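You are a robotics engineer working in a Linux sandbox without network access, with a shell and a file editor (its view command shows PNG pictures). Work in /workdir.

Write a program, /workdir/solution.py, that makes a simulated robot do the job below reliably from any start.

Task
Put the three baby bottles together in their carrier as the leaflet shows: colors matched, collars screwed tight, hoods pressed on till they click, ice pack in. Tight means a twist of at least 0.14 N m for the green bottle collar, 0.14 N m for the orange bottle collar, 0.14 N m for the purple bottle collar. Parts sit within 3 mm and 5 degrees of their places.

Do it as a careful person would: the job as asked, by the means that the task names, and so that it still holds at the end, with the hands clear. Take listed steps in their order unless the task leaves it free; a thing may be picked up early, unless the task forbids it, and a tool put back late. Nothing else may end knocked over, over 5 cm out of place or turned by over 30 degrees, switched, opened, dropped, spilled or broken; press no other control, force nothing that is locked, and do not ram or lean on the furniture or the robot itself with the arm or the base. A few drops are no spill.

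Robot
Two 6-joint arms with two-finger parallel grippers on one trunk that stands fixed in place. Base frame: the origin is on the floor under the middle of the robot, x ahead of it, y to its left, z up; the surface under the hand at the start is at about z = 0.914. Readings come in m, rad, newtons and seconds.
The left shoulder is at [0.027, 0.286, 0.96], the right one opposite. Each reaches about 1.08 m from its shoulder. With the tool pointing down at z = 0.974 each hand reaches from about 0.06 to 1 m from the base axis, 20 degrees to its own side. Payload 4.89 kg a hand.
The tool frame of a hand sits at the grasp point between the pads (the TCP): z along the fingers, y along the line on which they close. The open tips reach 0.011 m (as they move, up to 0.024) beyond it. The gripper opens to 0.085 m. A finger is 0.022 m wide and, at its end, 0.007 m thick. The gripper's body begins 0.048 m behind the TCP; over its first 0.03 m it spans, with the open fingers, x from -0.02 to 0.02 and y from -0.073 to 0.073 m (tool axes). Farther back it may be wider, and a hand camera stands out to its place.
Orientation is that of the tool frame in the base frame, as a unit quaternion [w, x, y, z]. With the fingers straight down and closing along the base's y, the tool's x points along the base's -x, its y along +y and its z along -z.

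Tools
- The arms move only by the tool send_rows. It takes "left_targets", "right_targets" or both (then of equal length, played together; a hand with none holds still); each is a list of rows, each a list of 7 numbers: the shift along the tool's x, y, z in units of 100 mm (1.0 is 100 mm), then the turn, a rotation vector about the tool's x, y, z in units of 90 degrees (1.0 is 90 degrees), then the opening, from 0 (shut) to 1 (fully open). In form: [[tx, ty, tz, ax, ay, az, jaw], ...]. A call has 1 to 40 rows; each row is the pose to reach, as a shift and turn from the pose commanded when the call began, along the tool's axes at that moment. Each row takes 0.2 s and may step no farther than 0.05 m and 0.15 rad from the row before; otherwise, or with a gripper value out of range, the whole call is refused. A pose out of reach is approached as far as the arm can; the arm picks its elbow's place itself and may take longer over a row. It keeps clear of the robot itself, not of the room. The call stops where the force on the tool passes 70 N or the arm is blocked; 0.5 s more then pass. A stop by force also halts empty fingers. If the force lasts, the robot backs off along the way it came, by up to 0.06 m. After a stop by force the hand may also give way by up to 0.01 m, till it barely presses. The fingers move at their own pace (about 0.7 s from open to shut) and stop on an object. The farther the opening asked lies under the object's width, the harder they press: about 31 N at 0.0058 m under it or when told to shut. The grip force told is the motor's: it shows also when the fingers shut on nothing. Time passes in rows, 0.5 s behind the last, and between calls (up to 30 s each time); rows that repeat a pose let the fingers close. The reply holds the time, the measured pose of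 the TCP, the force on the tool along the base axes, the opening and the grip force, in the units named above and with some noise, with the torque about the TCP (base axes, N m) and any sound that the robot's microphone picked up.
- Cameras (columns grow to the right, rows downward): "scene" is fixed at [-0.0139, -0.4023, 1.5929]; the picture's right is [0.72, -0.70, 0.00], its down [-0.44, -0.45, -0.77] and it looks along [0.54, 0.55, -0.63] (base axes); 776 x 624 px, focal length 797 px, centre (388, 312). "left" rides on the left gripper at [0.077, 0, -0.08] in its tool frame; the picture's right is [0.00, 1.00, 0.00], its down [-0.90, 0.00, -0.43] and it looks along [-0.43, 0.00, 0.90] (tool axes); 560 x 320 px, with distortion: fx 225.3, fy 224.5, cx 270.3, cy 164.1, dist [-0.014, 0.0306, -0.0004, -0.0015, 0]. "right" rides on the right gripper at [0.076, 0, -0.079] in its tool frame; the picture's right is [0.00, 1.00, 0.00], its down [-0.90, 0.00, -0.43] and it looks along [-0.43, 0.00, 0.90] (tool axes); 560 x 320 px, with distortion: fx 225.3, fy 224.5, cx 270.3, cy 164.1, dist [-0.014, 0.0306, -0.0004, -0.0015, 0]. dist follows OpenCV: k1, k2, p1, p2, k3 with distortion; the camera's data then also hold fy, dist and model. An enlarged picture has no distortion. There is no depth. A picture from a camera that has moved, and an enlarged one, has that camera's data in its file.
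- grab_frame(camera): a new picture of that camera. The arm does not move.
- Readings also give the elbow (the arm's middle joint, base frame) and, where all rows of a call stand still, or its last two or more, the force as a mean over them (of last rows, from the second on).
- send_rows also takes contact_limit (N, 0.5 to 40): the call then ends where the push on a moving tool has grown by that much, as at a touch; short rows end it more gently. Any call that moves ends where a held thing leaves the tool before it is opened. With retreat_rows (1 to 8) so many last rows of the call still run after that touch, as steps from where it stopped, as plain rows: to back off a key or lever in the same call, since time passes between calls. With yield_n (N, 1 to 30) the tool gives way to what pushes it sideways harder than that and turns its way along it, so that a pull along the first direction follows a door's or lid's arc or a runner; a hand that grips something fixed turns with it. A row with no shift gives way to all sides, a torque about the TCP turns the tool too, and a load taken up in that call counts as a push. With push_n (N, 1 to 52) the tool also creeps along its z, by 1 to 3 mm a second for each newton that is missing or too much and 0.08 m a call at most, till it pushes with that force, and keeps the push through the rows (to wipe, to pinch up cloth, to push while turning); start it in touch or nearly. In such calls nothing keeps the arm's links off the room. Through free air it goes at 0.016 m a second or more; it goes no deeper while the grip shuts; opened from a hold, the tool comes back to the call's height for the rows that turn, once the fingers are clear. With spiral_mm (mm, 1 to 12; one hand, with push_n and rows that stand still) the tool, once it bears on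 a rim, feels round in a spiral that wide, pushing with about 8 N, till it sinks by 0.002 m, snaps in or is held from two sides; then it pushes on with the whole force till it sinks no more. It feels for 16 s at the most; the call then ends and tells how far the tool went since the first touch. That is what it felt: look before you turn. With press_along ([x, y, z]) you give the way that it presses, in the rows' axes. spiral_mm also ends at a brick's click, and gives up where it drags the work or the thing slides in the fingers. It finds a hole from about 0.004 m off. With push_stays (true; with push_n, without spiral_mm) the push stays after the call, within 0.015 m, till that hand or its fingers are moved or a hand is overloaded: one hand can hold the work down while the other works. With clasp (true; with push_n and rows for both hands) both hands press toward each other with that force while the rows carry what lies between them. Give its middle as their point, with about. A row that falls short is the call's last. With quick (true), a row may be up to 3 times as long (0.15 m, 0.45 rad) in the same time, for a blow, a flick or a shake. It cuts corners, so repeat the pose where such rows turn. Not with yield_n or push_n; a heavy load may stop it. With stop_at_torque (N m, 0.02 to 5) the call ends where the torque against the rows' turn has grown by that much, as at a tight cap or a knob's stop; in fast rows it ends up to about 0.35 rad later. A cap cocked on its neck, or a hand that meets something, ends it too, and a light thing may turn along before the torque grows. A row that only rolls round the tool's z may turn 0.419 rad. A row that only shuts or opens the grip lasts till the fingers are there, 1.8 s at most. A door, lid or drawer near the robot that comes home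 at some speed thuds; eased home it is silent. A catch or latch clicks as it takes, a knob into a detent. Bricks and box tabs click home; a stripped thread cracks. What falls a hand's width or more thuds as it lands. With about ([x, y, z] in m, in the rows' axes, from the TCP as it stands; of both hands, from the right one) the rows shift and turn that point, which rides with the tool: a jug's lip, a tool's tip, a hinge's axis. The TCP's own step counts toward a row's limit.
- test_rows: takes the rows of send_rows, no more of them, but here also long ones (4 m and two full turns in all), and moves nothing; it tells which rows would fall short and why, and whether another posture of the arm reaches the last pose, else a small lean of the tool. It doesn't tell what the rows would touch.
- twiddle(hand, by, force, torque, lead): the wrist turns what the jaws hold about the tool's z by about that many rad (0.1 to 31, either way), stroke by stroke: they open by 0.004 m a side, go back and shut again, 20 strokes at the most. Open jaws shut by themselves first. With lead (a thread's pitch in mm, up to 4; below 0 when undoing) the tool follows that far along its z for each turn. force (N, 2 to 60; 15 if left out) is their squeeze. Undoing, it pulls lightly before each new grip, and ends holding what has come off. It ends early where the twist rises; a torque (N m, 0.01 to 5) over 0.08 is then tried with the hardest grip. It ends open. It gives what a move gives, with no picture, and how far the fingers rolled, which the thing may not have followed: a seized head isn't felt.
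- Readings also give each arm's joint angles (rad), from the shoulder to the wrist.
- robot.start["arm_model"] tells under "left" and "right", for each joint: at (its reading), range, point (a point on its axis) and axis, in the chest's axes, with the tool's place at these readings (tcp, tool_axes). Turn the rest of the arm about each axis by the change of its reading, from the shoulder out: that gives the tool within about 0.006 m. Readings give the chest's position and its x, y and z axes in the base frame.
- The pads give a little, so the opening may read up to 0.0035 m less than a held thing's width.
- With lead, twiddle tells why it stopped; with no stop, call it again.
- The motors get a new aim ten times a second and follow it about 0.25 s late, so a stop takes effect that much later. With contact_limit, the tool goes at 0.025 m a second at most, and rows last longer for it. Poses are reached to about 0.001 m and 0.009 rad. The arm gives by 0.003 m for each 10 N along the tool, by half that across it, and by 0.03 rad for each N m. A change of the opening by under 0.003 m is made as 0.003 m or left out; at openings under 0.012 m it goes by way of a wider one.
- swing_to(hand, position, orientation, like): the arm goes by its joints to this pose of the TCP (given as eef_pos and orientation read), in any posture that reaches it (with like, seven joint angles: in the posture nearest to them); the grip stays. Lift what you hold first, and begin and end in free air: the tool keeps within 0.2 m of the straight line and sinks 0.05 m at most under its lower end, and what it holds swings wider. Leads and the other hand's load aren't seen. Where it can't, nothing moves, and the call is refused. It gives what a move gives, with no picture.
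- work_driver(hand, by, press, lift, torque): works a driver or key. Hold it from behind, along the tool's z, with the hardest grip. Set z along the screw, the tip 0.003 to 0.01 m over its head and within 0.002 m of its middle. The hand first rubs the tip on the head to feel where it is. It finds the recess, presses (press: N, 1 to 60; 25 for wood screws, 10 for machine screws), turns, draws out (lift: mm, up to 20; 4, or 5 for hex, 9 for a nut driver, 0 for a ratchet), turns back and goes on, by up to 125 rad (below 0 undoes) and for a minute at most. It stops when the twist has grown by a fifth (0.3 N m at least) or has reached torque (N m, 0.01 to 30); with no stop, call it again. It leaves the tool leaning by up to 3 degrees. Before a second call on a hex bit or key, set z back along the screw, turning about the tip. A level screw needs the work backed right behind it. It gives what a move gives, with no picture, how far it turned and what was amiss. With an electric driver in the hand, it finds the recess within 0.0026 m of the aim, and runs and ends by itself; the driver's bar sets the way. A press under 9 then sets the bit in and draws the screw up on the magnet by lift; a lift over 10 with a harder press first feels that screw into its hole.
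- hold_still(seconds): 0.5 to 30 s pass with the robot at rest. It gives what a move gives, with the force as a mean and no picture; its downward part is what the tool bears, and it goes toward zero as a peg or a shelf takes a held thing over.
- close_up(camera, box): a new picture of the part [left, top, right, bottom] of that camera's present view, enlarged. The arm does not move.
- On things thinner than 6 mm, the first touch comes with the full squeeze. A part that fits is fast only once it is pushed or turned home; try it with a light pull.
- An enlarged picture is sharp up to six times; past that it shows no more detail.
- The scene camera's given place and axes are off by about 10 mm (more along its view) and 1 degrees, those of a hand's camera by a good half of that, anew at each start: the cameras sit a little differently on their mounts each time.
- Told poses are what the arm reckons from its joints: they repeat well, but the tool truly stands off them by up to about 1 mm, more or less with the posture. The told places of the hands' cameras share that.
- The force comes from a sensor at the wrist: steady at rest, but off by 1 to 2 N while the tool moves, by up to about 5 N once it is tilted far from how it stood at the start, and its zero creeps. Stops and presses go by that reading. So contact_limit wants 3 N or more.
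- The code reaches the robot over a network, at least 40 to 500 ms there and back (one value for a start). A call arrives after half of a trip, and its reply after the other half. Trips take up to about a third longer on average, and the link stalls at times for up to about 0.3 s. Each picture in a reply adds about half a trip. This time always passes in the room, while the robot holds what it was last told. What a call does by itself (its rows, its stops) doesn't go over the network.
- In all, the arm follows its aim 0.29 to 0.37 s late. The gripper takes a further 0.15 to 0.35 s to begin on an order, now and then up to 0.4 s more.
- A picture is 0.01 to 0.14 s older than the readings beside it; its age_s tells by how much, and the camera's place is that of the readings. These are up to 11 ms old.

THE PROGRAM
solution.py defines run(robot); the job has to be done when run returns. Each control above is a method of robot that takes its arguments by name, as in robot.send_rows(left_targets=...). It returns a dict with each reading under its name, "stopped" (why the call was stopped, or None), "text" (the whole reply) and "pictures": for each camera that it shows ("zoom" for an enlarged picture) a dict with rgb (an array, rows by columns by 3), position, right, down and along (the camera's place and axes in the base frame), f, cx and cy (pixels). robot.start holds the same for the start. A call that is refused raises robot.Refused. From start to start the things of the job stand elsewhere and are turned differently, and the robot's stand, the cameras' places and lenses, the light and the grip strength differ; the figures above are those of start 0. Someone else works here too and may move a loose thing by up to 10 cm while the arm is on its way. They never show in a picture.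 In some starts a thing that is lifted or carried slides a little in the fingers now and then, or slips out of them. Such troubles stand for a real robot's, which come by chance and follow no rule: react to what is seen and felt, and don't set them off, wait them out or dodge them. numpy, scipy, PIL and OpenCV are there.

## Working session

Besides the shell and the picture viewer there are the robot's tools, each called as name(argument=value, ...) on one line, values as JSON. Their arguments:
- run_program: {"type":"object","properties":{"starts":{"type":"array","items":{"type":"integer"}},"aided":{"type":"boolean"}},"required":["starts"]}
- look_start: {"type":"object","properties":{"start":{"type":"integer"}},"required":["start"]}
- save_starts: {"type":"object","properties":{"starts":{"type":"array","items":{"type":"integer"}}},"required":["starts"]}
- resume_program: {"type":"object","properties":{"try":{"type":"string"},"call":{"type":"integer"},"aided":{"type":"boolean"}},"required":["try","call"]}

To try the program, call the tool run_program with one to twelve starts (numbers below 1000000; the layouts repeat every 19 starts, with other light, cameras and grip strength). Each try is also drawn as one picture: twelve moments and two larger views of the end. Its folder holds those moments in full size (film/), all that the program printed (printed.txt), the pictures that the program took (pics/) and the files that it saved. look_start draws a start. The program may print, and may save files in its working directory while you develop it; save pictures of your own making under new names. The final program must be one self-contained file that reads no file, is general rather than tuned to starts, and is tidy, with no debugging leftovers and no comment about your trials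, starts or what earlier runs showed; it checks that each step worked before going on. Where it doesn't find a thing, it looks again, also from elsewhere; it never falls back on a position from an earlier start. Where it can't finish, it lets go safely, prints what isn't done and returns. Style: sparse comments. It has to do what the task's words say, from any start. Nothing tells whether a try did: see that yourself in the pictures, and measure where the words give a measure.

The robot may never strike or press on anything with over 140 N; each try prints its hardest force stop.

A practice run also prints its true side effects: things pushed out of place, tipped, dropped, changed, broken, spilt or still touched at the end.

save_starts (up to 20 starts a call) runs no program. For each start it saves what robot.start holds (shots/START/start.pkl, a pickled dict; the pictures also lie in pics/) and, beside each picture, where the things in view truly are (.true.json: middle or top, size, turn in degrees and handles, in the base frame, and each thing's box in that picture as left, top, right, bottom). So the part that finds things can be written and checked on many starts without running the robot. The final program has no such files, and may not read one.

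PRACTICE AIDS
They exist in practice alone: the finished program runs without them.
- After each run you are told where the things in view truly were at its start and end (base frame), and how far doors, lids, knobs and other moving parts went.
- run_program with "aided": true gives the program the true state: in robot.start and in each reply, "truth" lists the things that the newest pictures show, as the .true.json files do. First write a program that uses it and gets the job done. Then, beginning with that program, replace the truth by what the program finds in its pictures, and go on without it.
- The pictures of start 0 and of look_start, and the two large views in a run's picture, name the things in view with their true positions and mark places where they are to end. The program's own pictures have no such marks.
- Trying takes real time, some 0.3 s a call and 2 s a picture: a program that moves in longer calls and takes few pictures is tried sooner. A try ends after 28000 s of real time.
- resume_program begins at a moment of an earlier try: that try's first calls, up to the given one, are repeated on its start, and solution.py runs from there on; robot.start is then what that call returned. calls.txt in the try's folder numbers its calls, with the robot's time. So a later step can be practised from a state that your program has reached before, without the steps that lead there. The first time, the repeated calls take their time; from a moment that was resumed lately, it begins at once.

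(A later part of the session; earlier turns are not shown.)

View /tmp/a.png

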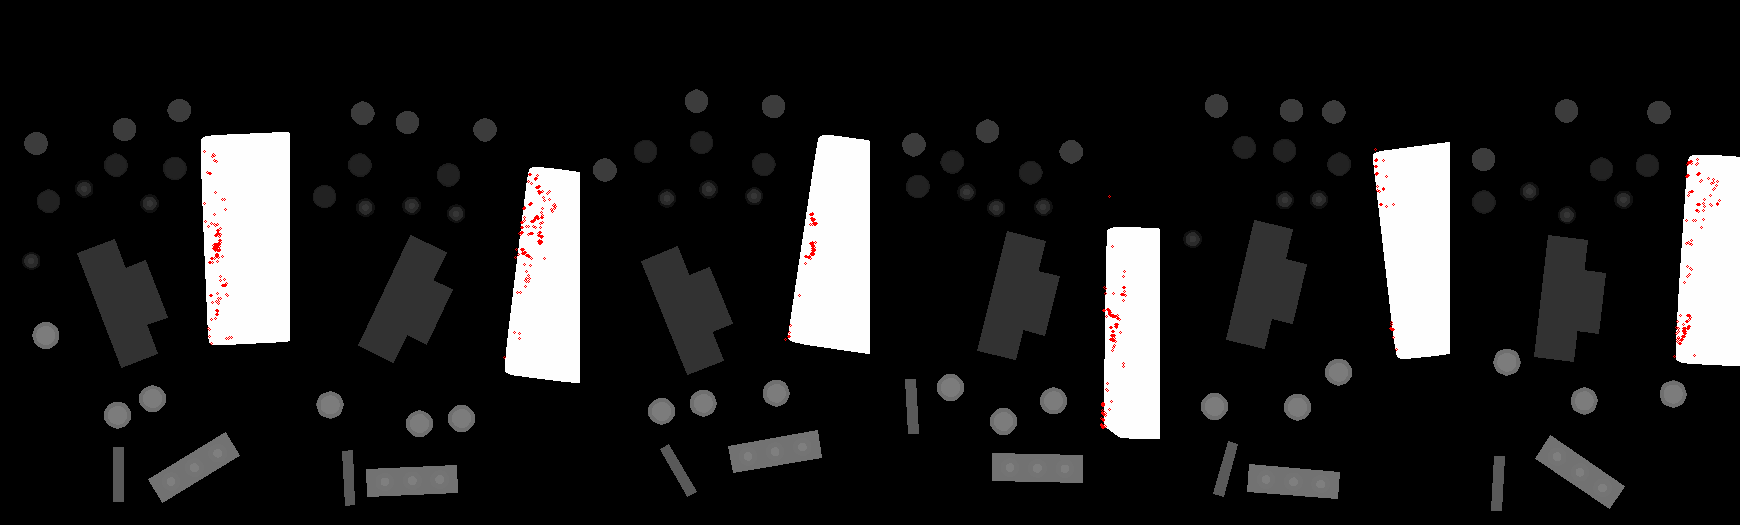

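```bash
cd /workdir && ls src dev && wc -l src/*.py && cat build.sh && cat src/a_head.py src/b1_view.py
```

```text
dev:
cache
cam.py
data.py
e1.py
e2.py
e3.py
e4.py
e5.py
e6.py
e7.py
ed.py
fake.py
kin.py
lib0.py
mk_held.py
mk_ins.py
mont.py
odd.py
t_after.py
t_al.py
t_cal.py
t_cal2.py
t_col.py
t_dbg.py
t_dims.py
t_dims2.py
t_dims3.py
t_fit.py
t_fol.py
t_geo.py
t_geo2.py
t_geo3.py
t_hand.py
t_hold.py
t_ice.py
t_ice2.py
t_kin.py
t_kin2.py
t_leaf.py
t_mh.py
t_mh2.py
t_mh3.py
t_mh4.py
t_ov.py
t_reach.py
t_rel.py
t_s.py
t_search.py
t_v.py
t_w.py
t_world.py
t_yaw.py
wrap.py
x1.py
x2.py

src:
a_head.py
b1_view.py
b2_fit.py
b3_search.py
c_arm.py
d_world.py
e_job.py
   54 src/a_head.py
  171 src/b1_view.py
  190 src/b2_fit.py
   65 src/b3_search.py
  188 src/c_arm.py
  217 src/d_world.py
  505 src/e_job.py
 1390 total
#!/bin/sh
cd /workdir; cat src/*.py "$@" > solution.py; python -c "import solution" && rm -rf __pycache__
"""Assemble three baby bottles in their carrier and put the ice pack in."""
import re
from dataclasses import dataclass
from itertools import combinations, product

import cv2
import numpy as np
from scipy.optimize import least_squares
from scipy.spatial.transform import Rotation

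TABLE = 0.914
UP = np.array([0.0, 0.0, 1.0])
COLOURS = ("green", "orange", "purple")


class Trouble(Exception):
    """A step did not work."""


def turn(vector):
    return Rotation.from_rotvec(vector).as_matrix()


def turn_between(first, second):
    """The rotation vector, in the outer axes, that takes one frame to another."""
    return Rotation.from_matrix(second @ first.T).as_rotvec()


def norm(vector):
    return np.linalg.norm(vector, axis=-1)


def unit(vector):
    return vector / np.maximum(norm(vector), 1e-9)[..., None]


def wrap(angle, period=2 * np.pi):
    return (angle + period / 2) % period - period / 2


def at_height(point, z):
    return np.array([point[0], point[1], z])


def down(yaw=0.0, pitch=0.0, roll=0.0):
    """Tool pointing down; pitch swings the fingers away from the camera's side."""
    return turn(yaw * UP) @ np.diag([-1.0, 1.0, -1.0]) @ turn([roll, -pitch, 0.0])


def level(yaw, dip):
    """Tool pointing along yaw with its camera on top."""
    return down(yaw + np.pi, dip - np.pi / 2)


# Hue angle, its tolerance and the range of saturation over which a colour takes hold.
HUES = {
    "green": (-140, 28, 0.12, 0.40),
    "orange": (-42, 26, 0.38, 0.62),
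    "purple": (59, 36, 0.12, 0.40),
    "teal": (176, 24, 0.12, 0.36),
    "blue": (126, 42, 0.10, 0.28),
}
WORKTOP_CHROMA = np.array([0.14, -0.19])
WORK_AREA = np.array([[0.28, -0.42], [0.86, 0.63]])


def ramp(values, low, high):
    return np.clip((values - low) / (high - low), 0, 1)


def sample(image, pixels):
    """Interpolated values of an image at an array of (column, row) pairs."""
    flat = pixels.reshape(-1, 2).astype(np.float32)
    padded = np.resize(flat, (len(flat) // 1024 + 1, 1024, 2))
    values = cv2.remap(image, padded, None, cv2.INTER_LINEAR)
    return values.reshape(-1, *image.shape[2:])[:len(flat)].reshape(pixels.shape[:-1] + image.shape[2:])


def grid(low, high, step, z):
    x, y = np.meshgrid(np.arange(low[0], high[0], step), np.arange(low[1], high[1], step))
    return np.stack([x, y, np.full_like(x, z)], -1)


def fingertip(gap):
    """How far the fingers reach beyond the TCP."""
    return np.sqrt(0.0575 ** 2 - (gap / 2 - 0.0057) ** 2) - 0.033


def finger_hulls(gap):
    """Convex pieces of the fingers, their links and the palm, in the tool frame."""
    tip, half = fingertip(gap), gap / 2
    pad = [(half, tip), (half + 0.0075, tip), (half, tip - 0.038), (half + 0.015, tip - 0.038)]
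    outer = pad[2:] + [(half + 0.032, tip - 0.048), (0.068, -0.064), (0.068, -0.08), (0.03, -0.08)]
    inner = [(half + 0.002, tip - 0.044), (half + 0.014, tip - 0.044), (0.02, -0.075), (0.005, -0.07)]
    palm = [(0, -0.049), (0.03, -0.049), (0, -0.06), (0.03, -0.06)]
    return [np.array([(x, side * y, z) for y, z in hull for x in (width, -width)])
            for hull, width in ((pad, 0.0115), (outer, 0.014), (inner, 0.02), (palm, 0.029)) for side in (1, -1)]


class View:
    """An undistorted picture of a hand camera with its colour maps."""

    def __init__(self, picture, tool_pos, tool_rot, gap):
        self.focal = np.array([picture["f"], picture.get("fy", picture["f"])])
        self.centre = np.array([picture["cx"], picture["cy"]]) - 0.5
        lens = np.array([[self.focal[0], 0, self.centre[0]], [0, self.focal[1], self.centre[1]], [0, 0, 1]])
        self.size = np.array(picture["rgb"].shape[1::-1])
        maps = cv2.initUndistortRectifyMap(lens, np.array(picture.get("dist", [0.0] * 5)), None, lens,
                                           tuple(int(n) for n in self.size), cv2.CV_32FC1)
        self.rgb = cv2.remap(picture["rgb"], *maps, cv2.INTER_CUBIC, borderMode=cv2.BORDER_REPLICATE)
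        self.covered = np.all([(m > 1) & (m < n - 2) for m, n in zip(maps, self.size)], 0)
        self.told_origin = np.array(picture["position"], float)
        left, _, right = np.linalg.svd(np.array([picture["right"], picture["down"], picture["along"]], float))
        self.told_axes = left @ right
        self.fingers = [tool_pos + hull @ tool_rot.T for hull in finger_hulls(gap)]
        self.covers = []
        self.adjust(np.zeros(6), np.zeros(3))

    def adjust(self, mount, balance):
        self.origin = self.told_origin + mount[:3] @ self.told_axes
        self.axes = turn(mount[3:]) @ self.told_axes
        self.balance = balance
        self.maps = {}
        return self

    def local(self, points):
        return (points - self.origin) @ self.axes.T

    def project(self, points):
        local = self.local(points)
        return local[..., :2] / np.maximum(local[..., 2:], 0.005) * self.focal + self.centre

    def ray(self, pixels):
        flat = (pixels - self.centre) / self.focal
        return np.concatenate([flat, np.ones_like(flat[..., :1])], -1) @ self.axes

    def hit(self, pixels, z):
        ray = self.ray(pixels)
        return self.origin + ray * (z - self.origin[2]) / np.minimum(ray[..., 2:], -1e-3)

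    def map(self, name):
        """How much each pixel is of a colour, or "open": not hidden by the fingers."""
        if name not in self.maps:
            self.maps[name] = self.make_map(name).astype(np.float32)
        return self.maps[name]

    def make_map(self, name):
        if name == "open":
            mask = np.pad(self.covered[2:-2, 2:-2], 2).astype(np.uint8)
            for hull in self.fingers:
                cv2.fillConvexPoly(mask, cv2.convexHull(self.project(hull).astype(np.int32)), 0)
            return cv2.erode(mask, np.ones((3, 3)))
        if name == "smooth":
            return cv2.GaussianBlur(self.rgb.astype(np.float32), (0, 0), 0.7)
        if name == "log":
            return np.log(self.map("smooth") + 8) - self.balance
        red, green, blue = cv2.split(self.map("log"))
        warm, cold = red - green + WORKTOP_CHROMA[0], blue - green + WORKTOP_CHROMA[1]
        strength = np.hypot(warm, cold)
        if name == "pale":
            return ramp(warm - cold, 0.27, 0.1) * ramp(strength, 0.3, 0.15) * ramp(green, -1.5, -1.2)
        if name == "worktop":
            return (warm - cold > 0.2) * (warm > 0.04) * (warm < 0.32) * (cold < -0.05) * (green > -1.0)
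        hue, width, low, high = HUES[name]
        off = np.abs(wrap(np.degrees(np.arctan2(cold, warm)) - hue, 360))
        return ramp(strength, low, high) * ramp(off, width, 0.6 * width)

    def sees(self, points):
        return (self.local(points)[..., 2] > 0.02) & (sample(self.map("open"), self.project(points)) > 0.99)


def texture_matches(views, middle, z, reach):
    """Pairs of pixels that show the same speck of the worktop in two views."""
    plane = grid(middle[:2] - 0.25, middle[:2] + 0.25, 0.001, z)
    half, size = 16, len(plane)
    images, usable = [], []
    for view in views:
        flat = sample(view.map("smooth").mean(2), view.project(plane))
        images.append(cv2.GaussianBlur(flat, (0, 0), 1.0) - cv2.GaussianBlur(flat, (0, 0), 5))
        usable.append(cv2.erode(view.sees(plane).astype(np.uint8), np.ones((2 * half + 5,) * 2)) > 0)
    span = half + reach
    matches = []
    for i, j in combinations(range(len(views)), 2):
        for row, col in product(range(span, size - span, 26), repeat=2):
            if not (usable[i][row, col] and usable[j][row, col]):
                continue
            patch = images[i][row - half:row + half + 1, col - half:col + half + 1]
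            area = images[j][row - span:row + span + 1, col - span:col + span + 1]
            score = cv2.matchTemplate(area, patch, cv2.TM_CCOEFF_NORMED)
            _, best, _, (a, b) = cv2.minMaxLoc(score)
            if best > 0.7 and 0 < min(a, b) and max(a, b) < 2 * reach:
                shift = [a - reach + peak_offset(*score[b, a - 1:a + 2]), b - reach + peak_offset(*score[b - 1:b + 2, a]), 0]
                point = plane[row, col]
                matches.append((i, j, *views[i].project(point), *views[j].project(point + 0.001 * np.array(shift))))
    return np.array(matches).reshape(-1, 6)


def peak_offset(before, peak, after):
    return (after - before) / np.maximum(2 * (2 * peak - before - after), 1e-9)


def calibrate(views, middle):
    """The camera's true seat on its mount and its colour cast, from views of the worktop."""
    def gaps(unknowns, matches):
        ends = np.zeros((2, len(matches), 3))
        for (number, view), end in product(enumerate(views), (0, 1)):
            rows = matches[:, end] == number
            view.adjust(unknowns[:6], np.zeros(3))
            ends[end, rows] = view.hit(matches[rows, 2 + 2 * end:4 + 2 * end], TABLE + unknowns[6])
        return np.r_[(ends[0] - ends[1])[:, :2].ravel(), 0.5 * unknowns[6]]

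    unknowns = np.zeros(7)
    bounds = np.array([0.025] * 3 + [0.06] * 3 + [0.005])
    for reach, scale in ((22, 0.001), (5, 0.0004)):
        matches = texture_matches(views, middle, TABLE + unknowns[6], reach)
        if len(matches) < 40:
            raise Trouble("too little of the worktop was seen to calibrate the camera")
        unknowns = least_squares(gaps, unknowns, args=(matches,), loss="cauchy", f_scale=scale,
                                 x_scale=0.01, bounds=(-bounds, bounds)).x
        gaps(unknowns, matches)
    plane = grid((0.33, -0.3), (0.7, 0.55), 0.01, TABLE)
    shades = np.concatenate([sample(view.map("log"), view.project(plane[view.sees(plane)])) for view in views])
    return unknowns[:6], np.median(shades - shades[:, 1:2], 0) + np.median(shades[:, 1])
```

```bash
cd /workdir && cat src/b2_fit.py src/b3_search.py
```

```text
def lathe(colour, *profile):
    """A convex round piece from (radius, height) pairs in mm."""
    angles = np.linspace(0, 2 * np.pi, 28, endpoint=False)
    return colour, np.array([(r * np.cos(a), r * np.sin(a), z) for r, z in profile for a in angles]) / 1000


def block(colour, x, y, z):
    return colour, np.array(list(product(x, y, z))) / 1000


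def shape_of(kind, colour):
    if kind == "bottle":
        return [lathe("pale", (26, 0), (26, 64.2)), lathe(colour, (26.1, 64.2), (26.1, 80.3)),
                lathe("pale", (26, 80.3), (26, 83), (18, 97)), lathe("pale", (18, 97), (18, 110.5))]
    if kind == "vent":
        return [lathe(colour, (3.7, 0), (3.7, 64)), lathe(colour, (3.7, 64), (15, 86)),
                lathe(colour, (17.5, 86), (17.5, 88.3)), lathe(colour, (7.6, 88.3), (7, 99.3))]
    if kind == "nipple":
        return [lathe(colour, (17.5, 0), (17.5, 3)), lathe(colour, (12.8, 3), (12.8, 15), (9.5, 22.6), (5.3, 28.5)),
                lathe(colour, (5.3, 28.5), (5.3, 38), (3.3, 40.6))]
    if kind == "collar":
        return [lathe(colour, (22.5, 0), (22.5, 15.5)), lathe(colour, (19.7, 15.5), (19.7, 20.5))]
    if kind == "hood":
        return [lathe(colour, (22.4, 0), (22, 24.4), (15.1, 41.7), (11.8, 46.3))]
    if kind == "ice pack":
        return [block(colour, (-54, 54), (-9.6, 9.6), (0, 75))]
    labels = [block(name, (x - 20, x + 20), (-56.2, -47), [36.5]) for name, x in zip(COLOURS, (-78, 0, 78))]
    return labels + [block("pale", (-122, 122), (-60, 18), (0, 36.4)), block("pale", (-60.5, 60.5), (18, 62), (0, 36.3))]


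class Polygon:
    """The outline of a convex piece in a view."""

    def __init__(self, view, points):
        pixels = view.project(points)
        order = cv2.convexHull(pixels.astype(np.float32), returnPoints=False)[:, 0]
        order = np.r_[order, order[0]]
        self.points, self.pixels = points[order], pixels[order]
        sides = np.diff(self.pixels, axis=0)
        self.along = np.r_[0, np.cumsum(norm(sides))]
        self.normals = unit(sides[:, ::-1] * [1, -1])
        self.offsets = np.sum(self.normals * self.pixels[:-1], 1)

    def distance(self, pixels):
        return (pixels @ self.normals.T - self.offsets).max(-1)

    def samples(self):
        count = int(np.clip(self.along[-1] / 3, 8, 120))
        along = (np.arange(count) + 0.5) / count * self.along[-1]
        points = np.stack([np.interp(along, self.along, column) for column in self.points.T], 1)
        return points, self.normals[np.searchsorted(self.along, along) - 1]


@dataclass
class Body:
    """A shape of convex coloured pieces at a pose."""
    shape: list
    pos: np.ndarray
    rot: np.ndarray
    score: float = 0.0

    def at(self, point):
        return self.pos + point @ self.rot.T

    @property
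    def middle(self):
        return self.at(UP * max(points[:, 2].max() for _, points in self.shape) / 2)

    @property
    def tilt(self):
        return np.arccos(np.clip(self.rot[2, 2], -1, 1))

    def carried(self, pos, rot):
        """This body, given in a frame, with that frame at a pose."""
        return Body(self.shape, pos + rot @ self.pos, rot @ self.rot)

    def within(self, pos, rot):
        return Body(self.shape, (self.pos - pos) @ rot, rot.T @ self.rot)

    def hulls(self):
        return [self.at(points) for _, points in self.shape]

    def moved(self, twist, pivot):
        spin = turn(twist[3:])
        return Body(self.shape, pivot + spin @ (self.pos - pivot) + twist[:3], spin @ self.rot)

    def polygons(self, view):
        """Colours and outlines of the pieces from back to front."""
        eye = (view.origin - self.pos) @ self.rot[:, 2]
        pieces = sorted(self.shape, key=lambda piece: -abs(piece[1][:, 2].mean() - eye))
        return [(colour, Polygon(view, self.at(points))) for colour, points in pieces]

    def edges(self, view, covers=()):
        """For each colour, points on its visible border and their outward normals."""
        local = view.local(np.concatenate(self.hulls()))
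        if local[:, 2].min() < 0.02:
            return {}
        polygons = self.polygons(view)
        colours = np.array([""] + [colour for colour, _ in polygons])
        found = [polygon.samples() for _, polygon in polygons]
        owner = np.repeat(np.arange(len(found)), [len(points) for points, _ in found])
        points, normals = (np.concatenate(column) for column in zip(*found))
        pixels = view.project(points)
        keep = view.sees(points)
        beyond = np.zeros(len(points), int)
        for number, (_, polygon) in enumerate(polygons):
            keep &= (owner >= number) | (polygon.distance(pixels) > 0.7)
            beyond[(owner != number) & (polygon.distance(pixels + 1.5 * normals) < 0)] = number + 1
        for cover in [*covers, *view.covers]:
            keep &= Polygon(view, cover).distance(pixels) > 2
        inner, outer = colours[owner + 1], colours[beyond]
        flip = (inner == "pale") & (outer != "")
        keep &= inner != outer
        normals[flip] *= -1
        named = np.where(flip, outer, inner)
        return {colour: (points[keep & (named == colour)], normals[keep & (named == colour)]) for colour in np.unique(named[keep])}


def find_edges(view, colour, pixels, normals, reach):
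    """Along each normal: how far away the colour's border lies, and how distinct it is."""
    steps = np.arange(-reach - 3, reach + 3.1, 0.5)
    lines = pixels[:, None] + normals[:, None] * steps[:, None]
    member = cv2.blur(sample(view.map(colour), lines), (3, 1))
    shade = sample(view.map("smooth"), lines)
    contrast = np.maximum(member[:, 2:-10] - member[:, 10:-2], 0) * sample(view.map("open"), lines[:, 6:-6])
    slope = norm(shade[:, 7:-5] - shade[:, 5:-7])
    best = np.argmax((contrast * np.sqrt(slope) * (1 - 0.4 * (steps[6:-6] / reach) ** 2))[:, 1:-1], 1) + 1
    rows = np.arange(len(pixels))
    fine = np.clip(peak_offset(*(slope[rows, best + i] for i in (-1, 0, 1))), -1, 1)
    return steps[6 + best] + 0.5 * fine, contrast[rows, best]


def fit(body, views, freedom, pivot=None, reaches=(10, 6, 4, 2.5, 2), covers=()):
    """Move a body, along the twists given as rows of freedom, till its borders lie on those seen."""
    pivot = body.pos if pivot is None else pivot
    total = np.zeros(len(freedom))
    moved = body
    for reach in reaches:
        parts = []
        for view in views:
            for colour, (points, normals) in moved.edges(view, covers).items():
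                offsets, contrast = find_edges(view, colour, view.project(points), normals, reach)
                local, scaled = view.local(points), normals * view.focal
                pull = np.c_[scaled, -np.sum(scaled * local[:, :2], 1) / local[:, 2]] / local[:, 2:] @ view.axes
                slopes = np.c_[pull, np.cross(points - pivot, pull)] @ freedom.T
                parts.append((slopes, offsets, contrast ** 2 * (0.4 if colour == "pale" else 1)))
        if not parts:
            break
        slopes, offsets, trust = (np.concatenate(column) for column in zip(*parts))
        step = np.zeros(len(freedom))
        for _ in range(4):
            weighted = slopes.T * trust / (1 + ((offsets - slopes @ step) / (0.3 * reach)) ** 2)
            step = np.linalg.solve(weighted @ slopes + np.eye(len(step)), weighted @ offsets - total)
        total += step
        moved = body.moved(total @ freedom, pivot)
    moved.score = rate(moved, views, covers)
    return moved


def support(body, view, covers=(), slack=1.5):
    """For each colour, rows of a pixel on a body's border and how well the view confirms it."""
    for colour, (points, normals) in body.edges(view, covers).items():
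        pixels = view.project(points)
        offsets, contrast = find_edges(view, colour, pixels, normals, 2 * slack)
        yield colour, np.c_[pixels, ramp(contrast, 0.15, 0.5) * np.exp(-(offsets / slack) ** 2)]


def rate(body, views, covers=(), slack=1.5):
    """The share of a body's visible borders that the views confirm; each colour counts alike."""
    shares = {}
    for view in views:
        for colour, rows in support(body, view, covers, slack):
            shares.setdefault(colour, []).extend(rows[:, 2])
    shares = [sum(share) / (len(share) + 5) for share in shares.values() if len(share) >= 8]
    return float(np.mean(shares)) if shares else 0.0


def advantage(body, rival, view):
    """How much better a view confirms a body than its rival, where their borders differ."""
    ours, theirs = (np.vstack([np.zeros((0, 3))] + [rows for _, rows in support(one, view)]) for one in (body, rival))
    apart = norm(ours[:, None, :2] - theirs[:, :2]) > 2.7
    ours, theirs = ours[apart.all(1), 2], theirs[apart.all(0), 2]
    return ours.sum() / (len(ours) + 3) - theirs.sum() / (len(theirs) + 3)


def sliding(shift, spin=0.0):
    """The freedom of a thing on the worktop."""
    return np.diag([shift, shift, 0, 0, 0, spin])[[0, 1, 5]]


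def blobs(view, colour):
    """Middle and diagonal, in pixels, of each patch of a colour."""
    mask = (view.map(colour) * view.map("open") > 0.5).astype(np.uint8)
    stats = cv2.connectedComponentsWithStats(mask)[2][1:]
    return [(np.array([x + (w - 1) / 2, y + (h - 1) / 2]), np.hypot(w, h)) for x, y, w, h, area in stats if area >= 12]


def guesses(rests, colour, views):
    """Bodies, in each way of resting, that would explain a patch of colour in some view."""
    for view in views:
        for (middle, size), rest in product(blobs(view, colour), rests):
            core = np.mean([rest.at(points.mean(0)) for name, points in rest.shape if name == colour], 0)
            aim = view.hit(middle, core[2])
            if np.any(aim[:2] < WORK_AREA[0]) or np.any(aim[:2] > WORK_AREA[1]):
                continue
            body = Body(rest.shape, rest.pos + aim - core, rest.rot)
            border = body.edges(view).get(colour)
            if border is None:
                continue
            pixels = view.project(border[0])
            if 0.6 < size / max(norm(np.ptp(pixels, axis=0)), 1) < 1.35:
                body.pos = body.pos + aim - view.hit((pixels.min(0) + pixels.max(0)) / 2, core[2])
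                body.score = rate(body, [view], slack=3)
                yield body


def worktop_share(body, views):
    """How much bare worktop shows where a body's coloured pieces would hide it."""
    shares = []
    for view in views:
        for colour, (points, normals) in body.edges(view).items():
            if colour != "pale" or len({name for name, _ in body.shape}) == 1:
                shares.append(sample(view.map("worktop"), view.project(points) - 1.5 * normals))
    return np.concatenate(shares).mean() if shares else 1.0


def search(rests, colour, views, freedom, tries):
    """The bodies that fit the views, best first."""
    tried, found = [], []
    for guess in sorted(guesses(rests, colour, views), key=lambda body: -body.score):
        if guess.score < 0.2 or len(tried) == tries:
            break
        if any(norm(guess.pos - other.pos) < 0.008 and np.allclose(guess.rot, other.rot) for other in tried):
            continue
        tried.append(guess)
        witnesses = [view for view in views if np.mean(view.sees(np.concatenate(guess.hulls()))) > 0.5]
        if len(witnesses) >= 2:
            body = fit(guess, witnesses, freedom(guess), guess.middle, reaches=(7, 4, 2.5))
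            body.score -= worktop_share(body, witnesses)
            found.append(body)
    return sorted(found, key=lambda body: -body.score)


def resting(shape, rotations, floor=TABLE):
    """A shape standing on a floor in each of the rotations."""
    bodies = [Body(shape, np.zeros(3), rot) for rot in rotations]
    for body in bodies:
        body.pos = (floor - np.concatenate(body.hulls())[:, 2].min()) * UP
    return bodies


def headings(count, span=2 * np.pi):
    return [turn(UP * span * i / count) for i in range(count)]
```

```bash
cd /workdir && cat src/c_arm.py src/d_world.py
```

```text
class Chain:
    """Kinematics of one arm."""

    USED = [0, 1, 3, 4, 5, 6]

    def __init__(self, start, side):
        model = start["arm_model"][side]
        axes, origin = np.array(start["chest axes"]), np.array(start["chest position"])
        self.home = np.array(model["at"])[self.USED]
        self.limits = np.array(model["range"])[self.USED]
        self.points = np.array(model["point"])[self.USED] @ axes + origin
        self.axes = unit(np.array(model["axis"])[self.USED] @ axes)
        self.tcp = np.array(model["tcp"]) @ axes + origin
        self.tool = Rotation.from_matrix((np.array(model["tool_axes"]) @ axes).T).as_matrix()

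    def forward(self, joints):
        rot, shift, points, axes = np.eye(3), np.zeros(3), [], []
        for point, axis, step in zip(self.points, self.axes, turn(self.axes * (joints - self.home)[:, None])):
            points.append(rot @ point + shift)
            axes.append(rot @ axis)
            rot = rot @ step
            shift = points[-1] - rot @ point
        return rot @ self.tcp + shift, rot @ self.tool, np.array(points), np.array(axes)

    def solve(self, pos, rot, joints=None):
        """Joint angles for a pose, well inside their ranges, or None."""
        joints = np.array(self.home if joints is None else joints, float)
        for _ in range(30):
            at, facing, points, axes = self.forward(joints)
            error = np.r_[pos - at, 0.3 * turn_between(facing, rot)]
            if np.abs(error).max() < 3e-4:
                joints[5] = wrap(joints[5])
                inside = np.all((joints > self.limits[:, 0] + 0.05) & (joints < self.limits[:, 1] - 0.05))
                return joints if inside and joints[2] > 0.25 else None
            jacobian = np.c_[np.cross(axes, at - points), 0.3 * axes].T
            step = jacobian.T @ np.linalg.solve(jacobian @ jacobian.T + 1e-5 * np.eye(6), error)
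            joints += step * min(1, 0.5 / np.abs(step).max())
        return None


class Rig:
    """The robot and its latest readings."""

    def __init__(self, robot):
        self.robot = robot
        self.now = robot.start

    def call(self, name, **arguments):
        try:
            reply = getattr(self.robot, name)(**arguments)
        except self.robot.Refused as refusal:
            raise Trouble(f"{name} was refused: {refusal}")
        if "left_eef_pos" in reply:
            self.now = reply
        return reply


class Arm:
    def __init__(self, rig, side):
        self.rig, self.side = rig, side
        self.sign = 1 if side == "left" else -1
        self.chain = Chain(rig.robot.start, side)
        self.opening = 0.085
        self.camera = np.zeros(6), np.zeros(3)
        self.part = self.held = None

    def read(self, name):
        return np.array(self.rig.now[f"{self.side}_{name}"], float)

    @property
    def pos(self):
        return self.read("eef_pos")

    @property
    def rot(self):
        return Rotation.from_quat(np.roll(self.read("orientation"), -1)).as_matrix()

    @property
    def gap(self):
        return float(self.read("finger_gap"))

    @property
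    def joints(self):
        return self.read("joint angles")[Chain.USED]

    @property
    def load(self):
        """The held body where it is now."""
        return self.held.carried(self.pos, self.rot)

    def view(self, picture):
        view = View(picture, self.pos, self.rot, self.gap).adjust(*self.camera)
        view.covers = [] if self.held is None else self.load.hulls()
        return view

    def look(self):
        return self.view(self.rig.call("grab_frame", camera=self.side)["pictures"][self.side])

    def rows(self, steps, **options):
        """Play steps of (shift in m, turn in rad), given in the tool's axes."""
        jaw = min(1.0, self.opening / 0.085)
        rows = [[*np.divide(step[:3], 0.1), *np.divide(step[3:], np.pi / 2), jaw] for step in steps]
        return self.rig.call("send_rows", **{self.side + "_targets": np.array(rows).tolist()}, **options)

    def go(self, pos=None, rot=None, step=0.04, rest=0, **options):
        """Move straight to a pose; True if nothing stopped the move."""
        pos = self.pos if pos is None else pos
        rot = self.rot if rot is None else rot
        for _ in range(4):
            shift, spin = (pos - self.pos) @ self.rot, turn_between(self.rot, rot) @ self.rot
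            count = int(max(1, np.ceil(norm(shift) / step), np.ceil(norm(spin) / 0.14)))
            shares = np.minimum(np.arange(1, count + rest + 1) / count, 1)[:40]
            if self.rows(np.outer(shares, np.r_[shift, spin]), **options)["stopped"]:
                return False
            if shares[-1] == 1:
                break
        return True

    def settle(self, pos, rot):
        for _ in range(3):
            self.go(pos, rot, step=0.025, rest=1)
            if norm(self.pos - pos) < 0.0005 and norm(turn_between(self.rot, rot)) < 0.005:
                break

    def feel(self, pos, rot=None, limit=5):
        """Move gently to a pose; True if something was touched on the way."""
        return not self.go(pos, rot, step=0.004, contact_limit=limit)

    def grip(self, opening):
        self.opening = opening
        self.rows(np.zeros((2, 6)))

    def roll(self, angle, rate=0.4, **options):
        count = int(np.ceil(abs(angle) / rate))
        return self.rows([[0, 0, 0, 0, 0, angle * (i + 1) / count] for i in range(count)], **options)

    def swing(self, pos, rot, joints):
        self.rig.call("swing_to", hand=self.side, position=pos.tolist(), like=np.insert(joints, 2, 0).tolist(),
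                      orientation=np.roll(Rotation.from_matrix(rot).as_quat(), 1).tolist())
        if norm(self.pos - pos) > 0.02:
            raise Trouble("the arm did not get round")

    def reaches(self, pos, rot):
        joints = self.chain.solve(pos, rot)
        return joints is not None and np.sin(joints[4]) > 0.3

    def links(self, pos, rot):
        """Points round the lower side of the forearm and the wrist."""
        joints = np.vstack([self.chain.forward(self.chain.solve(pos, rot))[2][2:5], pos - 0.242 * rot[:, 2]])
        skin = 0.055 * unit(np.array([way for way in product((-1, 0, 1), (-1, 0, 1), (-1, 0)) if any(way)]))
        return (np.linspace(joints[:-1], joints[1:], 8).reshape(-1, 1, 3) + skin).reshape(-1, 3)

    def lean(self, pos, rot):
        """The orientation, leaned outward as far as it takes to reach pos."""
        axis = np.cross(unit(at_height(pos - self.chain.points[0], 0)), UP)
        for angle in np.arange(0, 0.5, 0.05):
            if self.reaches(pos, turn(angle * axis) @ rot):
                return turn(angle * axis) @ rot
        return rot

    def move(self, pos, rot, step=0.04, rest=0):
        if not self.go(pos, self.lean(pos, rot), step, rest) or norm(self.pos - pos) > 0.02:
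            raise Trouble(self.rig.now["stopped"] or "the hand fell short")

    def rise(self, height):
        if self.pos[2] < height - 0.005:
            self.move(at_height(self.pos, height), self.rot, step=0.025)

    def travel(self, pos, rot, height):
        """Rise to a height, cross over, turning the way that the joints allow, and come down to pos."""
        if norm(self.pos - pos) < 0.002 and norm(turn_between(self.rot, rot)) < 0.02:
            return
        height = max(height, pos[2])
        self.rise(height)
        start, over = self.pos, at_height(pos, height)
        first, last = self.joints, self.chain.solve(over, self.lean(over, rot))
        if last is not None and np.abs(last - first).max() > 1.8:
            for share in (0.25, 0.5, 0.75):
                self.move(start + share * (over - start), self.chain.forward(first + share * (last - first))[1])
        self.move(over, rot, rest=int(height == pos[2]))
        if height > pos[2]:
            self.move(pos, rot, step=0.025, rest=1)

    def park(self):
        spot = np.array([0.36, 0.43 if self.side == "left" else -0.3, 1.25])
        self.travel(spot, down(), spot[2])


@dataclass(frozen=True)
class Kind:
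    width: float  # between the pads
    opening: float  # to pass round it
    tips: tuple  # heights over its foot where the fingertips may end
    entry: float  # height of its foot before it meets anything in the carrier
    seat: float  # height of its foot once it is set in place
    trust: float  # the least score at which it counts as seen
    tilts: tuple  # degrees at which it can lie


KINDS = {
    "bottle": Kind(0.051, 0.075, (0.055, 0.02), 0.950, 0.920, 0.18, (90, 180)),
    "vent": Kind(0.0148, 0.046, (0.0885,), 1.030, 0.945, 0.45, (81,)),
    "nipple": Kind(0.0245, 0.050, (0.004,), 1.044, 1.032, 0.36, (109,)),
    "collar": Kind(0.044, 0.062, (0.001, -0.005), 1.073, 1.025, 0.45, (90, 180)),
    "hood": Kind(0.043, 0.062, (0.003, -0.004), 1.073, 1.0364, 0.45, (90, 112, 180)),
    "ice pack": Kind(0.0195, 0.038, (0.055,), 1.035, 0.919, 0.4, (90,)),
    "carrier": Kind(0, 0, (), 0, TABLE, 0.4, ()),
}
CARRIER_TOP = 0.950
RACK_FLOOR = 0.928
CELL = 0.002
MARGINS = ((0, 20.0), (2, 2.0), (4, 0.8), (7, 0.3))  # in cells, with the cost of coming closer


@dataclass(eq=False)
class Part:
    kind: str
    colour: str
    well: str = ""
    body: Body = None
    lost: bool = True
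    placed: bool = False

    def __post_init__(self):
        self.spec = KINDS[self.kind]
        self.shape = shape_of(self.kind, self.colour)

    def __str__(self):
        return f"{self.well} {self.kind}".strip()

    def showing(self, body):
        """The body without what a rack or a bottle hides of it."""
        hidden = self.kind == "vent" and body.tilt < 0.4
        return Body(self.shape[2 * hidden:], body.pos, body.rot)

    def rests(self, tipped):
        if self.kind == "carrier":
            return resting(self.shape, headings(18))
        if self.kind == "ice pack":
            ways = [np.eye(3)] + [turn([np.pi / 2, 0, 0]), turn([0, np.pi / 2, 0])] * tipped
            return resting(self.shape, [heading @ way for way in ways for heading in headings(10, np.pi)])
        bodies = resting(self.shape, [np.eye(3)], RACK_FLOOR if self.kind == "vent" else TABLE)
        ways = [heading @ turn([0, np.radians(tilt), 0]) for tilt in self.spec.tilts * tipped
                for heading in headings(1 if tilt == 180 else 16)]
        return [self.showing(body) for body in bodies + resting(self.shape, ways)]

    def freedom(self, body):
        turns = self.kind in ("carrier", "ice pack") or 0.2 < body.tilt < 3
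        return sliding(0.02, 0.3 * turns)

    def tidied(self, body):
        """The whole body, with a level y axis if it is round."""
        axis = body.rot[:, 2]
        if self.kind in ("carrier", "ice pack"):
            return Body(self.shape, body.pos, body.rot, body.score)
        rot = turn(np.arctan2(axis[1], axis[0]) * UP) @ turn([0, body.tilt, 0])
        return Body(self.shape, body.pos, rot, body.score)

    def grips(self):
        """Ways to hold it: cost, tool pose and width."""
        body, width = self.body, self.spec.width
        if self.kind == "ice pack":
            yield from self.pack_grips()
            return
        pitches = np.radians([0, -10, 10, -20] if body.tilt < 0.1 else np.arange(-170, 21, 5))
        sides = np.arange(24) * np.pi / 12 if abs(np.sin(body.tilt)) < 0.5 else (0, np.pi)
        for side, pitch, tips, bite in product(sides, pitches, self.spec.tips, (0.014, 0.008, 0.004)):
            rot = body.rot @ down(side, pitch)
            if rot[2, 2] < -0.7 and (pitch or bite == 0.008):
                point = body.at(UP * (tips + bite * abs(np.cos(pitch)) + 0.011 * abs(np.sin(pitch))))
                cost = 3 * abs(pitch) - 30 * bite + (tips != self.spec.tips[0])
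                yield cost, point - (fingertip(width) - bite) * rot[:, 2], rot, width

    def pack_grips(self):
        """Standing, it is held near one end, so that the hand passes between two hoods."""
        body, width = self.body, self.spec.width
        flat = abs(body.rot[2, 1]) > 0.7
        if body.rot[2, 2] ** 2 > 0.9:
            for side in (0, np.pi):
                rot = body.rot @ down(side) if body.rot[2, 2] > 0 else body.rot @ turn([np.pi, 0, 0]) @ down(side)
                yield 0, body.middle + 0.039 * rot[:, 0] - (0.0175 + fingertip(width)) * rot[:, 2], rot, width
            return
        width = 0.0745 if flat else width
        for side, pitch, out, bite in product((1, -1), (0.25, 0.35, 0.45, 0.55), (0.02, 0.035), (0.006, 0.003, 0)):
            across = side * body.rot[:, 2 if flat else 1]
            rot = down(np.arctan2(across[1], across[0]) - np.pi / 2, pitch)
            ahead = unit(at_height(rot[:, 2], 0))
            point = body.middle - out * ahead if flat else body.middle + out * UP - 0.015 * ahead
            yield 1 - pitch - 30 * bite, point - (fingertip(width) - bite) * rot[:, 2], rot, width

    def stances(self, closing):
        """Directions in its own frame that may point up when it is put down, each with a cost."""
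        if self.kind == "ice pack":
            axes = [(cost, axis) for cost, axis in ((0, UP), (6, np.eye(3)[0])) if abs(axis @ closing) < 0.5]
            return [(cost, sign * axis) for cost, axis in axes for sign in (1, -1)]
        if self.kind == "vent":
            return []
        slants = (0, 0.1) if self.kind == "bottle" else (0, 0.15, 0.3)
        tilts = [(3 * slant, slant) for slant in slants] + [(6, np.radians(self.spec.tilts[0]))]
        return [(cost, turn(sign * tilt * closing) @ UP) for cost, tilt in tilts for sign in (1, -1)]


def cells(points):
    return ((points[..., :2] - WORK_AREA[0]) / CELL).astype(np.int32)


def disc(radius):
    return cv2.getStructuringElement(cv2.MORPH_ELLIPSE, (2 * radius + 1,) * 2)


def hand_points(gap):
    body = np.array([(0.038 * np.cos(a), 0.043 * np.sin(a), z) for a in np.arange(8) * np.pi / 4 for z in (-0.078, -0.3)])
    camera = np.array(list(product((0.03, 0.098), (-0.022, 0.022), (-0.065, -0.105))))
    pairs = np.array([pair for hull in finger_hulls(gap) + [body, camera] for pair in combinations(hull, 2)])
    return np.linspace(pairs[:, 0], pairs[:, 1], 9).reshape(-1, 3)


class World:
    """What is known of the things on the worktop."""

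    def __init__(self):
        self.carrier = Part("carrier", "orange")
        self.parts = [Part(kind, {"vent": "teal", "nipple": "pale"}.get(kind, well), well)
                      for kind in ("bottle", "vent", "nipple", "collar", "hood") for well in COLOURS]
        self.parts.append(Part("ice pack", "blue"))
        self.plane = grid(*WORK_AREA, CELL, TABLE)
        self.rack, self.leaflet = [], []

    def part(self, kind, well):
        return next(part for part in self.parts if (part.kind, part.well) == (kind, well))

    def seat(self, part):
        carrier = self.carrier.body
        spot = [0.078 * (COLOURS.index(part.well) - 1), -0.016] if part.well else [0, 0.0465]
        return Body(part.shape, at_height(carrier.at(np.r_[spot, 0]), part.spec.seat), carrier.rot)

    def stack(self, well):
        return [part for part in self.parts if part.well == well]

    def bodies(self, but=()):
        return [(part, self.seat(part) if part.placed else part.body) for part in [self.carrier] + self.parts
                if part not in but and (part.placed or not part.lost)]

    def covers(self):
        return [hull for part in self.parts if part.placed for hull in self.seat(part).hulls()]

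    def identify(self, part, views, tipped=False):
        """Look for a part in some views; True if it was found."""
        rests = part.rests(tipped)
        if tipped and part is not self.carrier:
            rests += [Body(rest.shape, rest.pos + (CARRIER_TOP - TABLE) * UP, rest.rot) for rest in rests]
        for body in search(rests, part.colour, views, part.freedom, 40 if tipped else 14):
            taken = any(other.colour == part.colour and norm(known.middle - body.middle) < 0.02
                        for other, known in self.bodies(but=[part]))
            if body.score > part.spec.trust and not taken:
                part.body, part.lost = part.tidied(body), False
                return True
        return False

    def note_rack(self):
        feet = [part.body.pos for part in self.parts if part.kind == "vent" and not part.lost and part.body.tilt < 0.4]
        if len(feet) > 1:
            first, last = max(combinations(feet, 2), key=lambda pair: norm(pair[0] - pair[1]))
            heading = turn(np.arctan2(*(last - first)[1::-1]) * UP)
            self.rack = Body([block("pale", (-90, 90), (-27, 27), (0, 100))], at_height((first + last) / 2, TABLE), heading).hulls()

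    def note_leaflet(self, views):
        """The largest patch of the worktop that is hidden in all views counts as a wall."""
        seen = [view.sees(self.plane) for view in views]
        bare = [mask & (sample(view.map("worktop"), view.project(self.plane)) > 0.5) for view, mask in zip(views, seen)]
        known = cv2.dilate(self.relief(), disc(14)) > 0
        hidden = cv2.morphologyEx((np.any(seen, 0) & ~np.any(bare, 0) & ~known).astype(np.uint8), cv2.MORPH_OPEN, disc(3))
        count, labels, stats, _ = cv2.connectedComponentsWithStats(cv2.morphologyEx(hidden, cv2.MORPH_CLOSE, disc(5)))
        if count > 1:
            self.leaflet = [self.plane[labels == 1 + np.argmax(stats[1:, cv2.CC_STAT_AREA])] + 0.24 * UP]

    def relief(self, but=()):
        """How high things stand over each cell of the worktop."""
        heights = np.zeros(self.plane.shape[:2], np.float32)
        hulls = [hull for _, body in self.bodies(but) for hull in body.hulls()] + self.rack + self.leaflet
        for hull in sorted(hulls, key=lambda hull: hull[:, 2].max()):
            cv2.fillConvexPoly(heights, cv2.convexHull(cells(hull)), float(hull[:, 2].max()))
        return heights

    def crowding(self, but):
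        """A function that rates how close some points come to the things around."""
        relief = self.relief(but)
        reliefs = [(cv2.dilate(relief, disc(margin)), cost) for margin, cost in MARGINS]

        def cost_of(points):
            if points[:, 2].min() < TABLE + 0.0003:
                return np.inf
            column, row = np.clip(cells(points), 0, np.array(relief.shape[::-1]) - 1).T
            return next((cost for heights, cost in reliefs if np.any(heights[row, column] > points[:, 2])), 0.0)
        return cost_of

    def free_spots(self, near, but):
        """Roomy places on the worktop, the handiest first."""
        room = cv2.distanceTransform((self.relief(but) == 0).astype(np.uint8), cv2.DIST_L2, 5)[::15, ::15] * CELL
        spots = self.plane[::15, ::15]
        cost = norm(spots - near) - 6 * np.minimum(room, 0.085)
        roomy = (room > 0.045) & np.all(np.abs(spots - [0.52, 0.1, TABLE]) < [0.135, 0.41, 1], -1)
        return spots[roomy][np.argsort(cost[roomy])]
```

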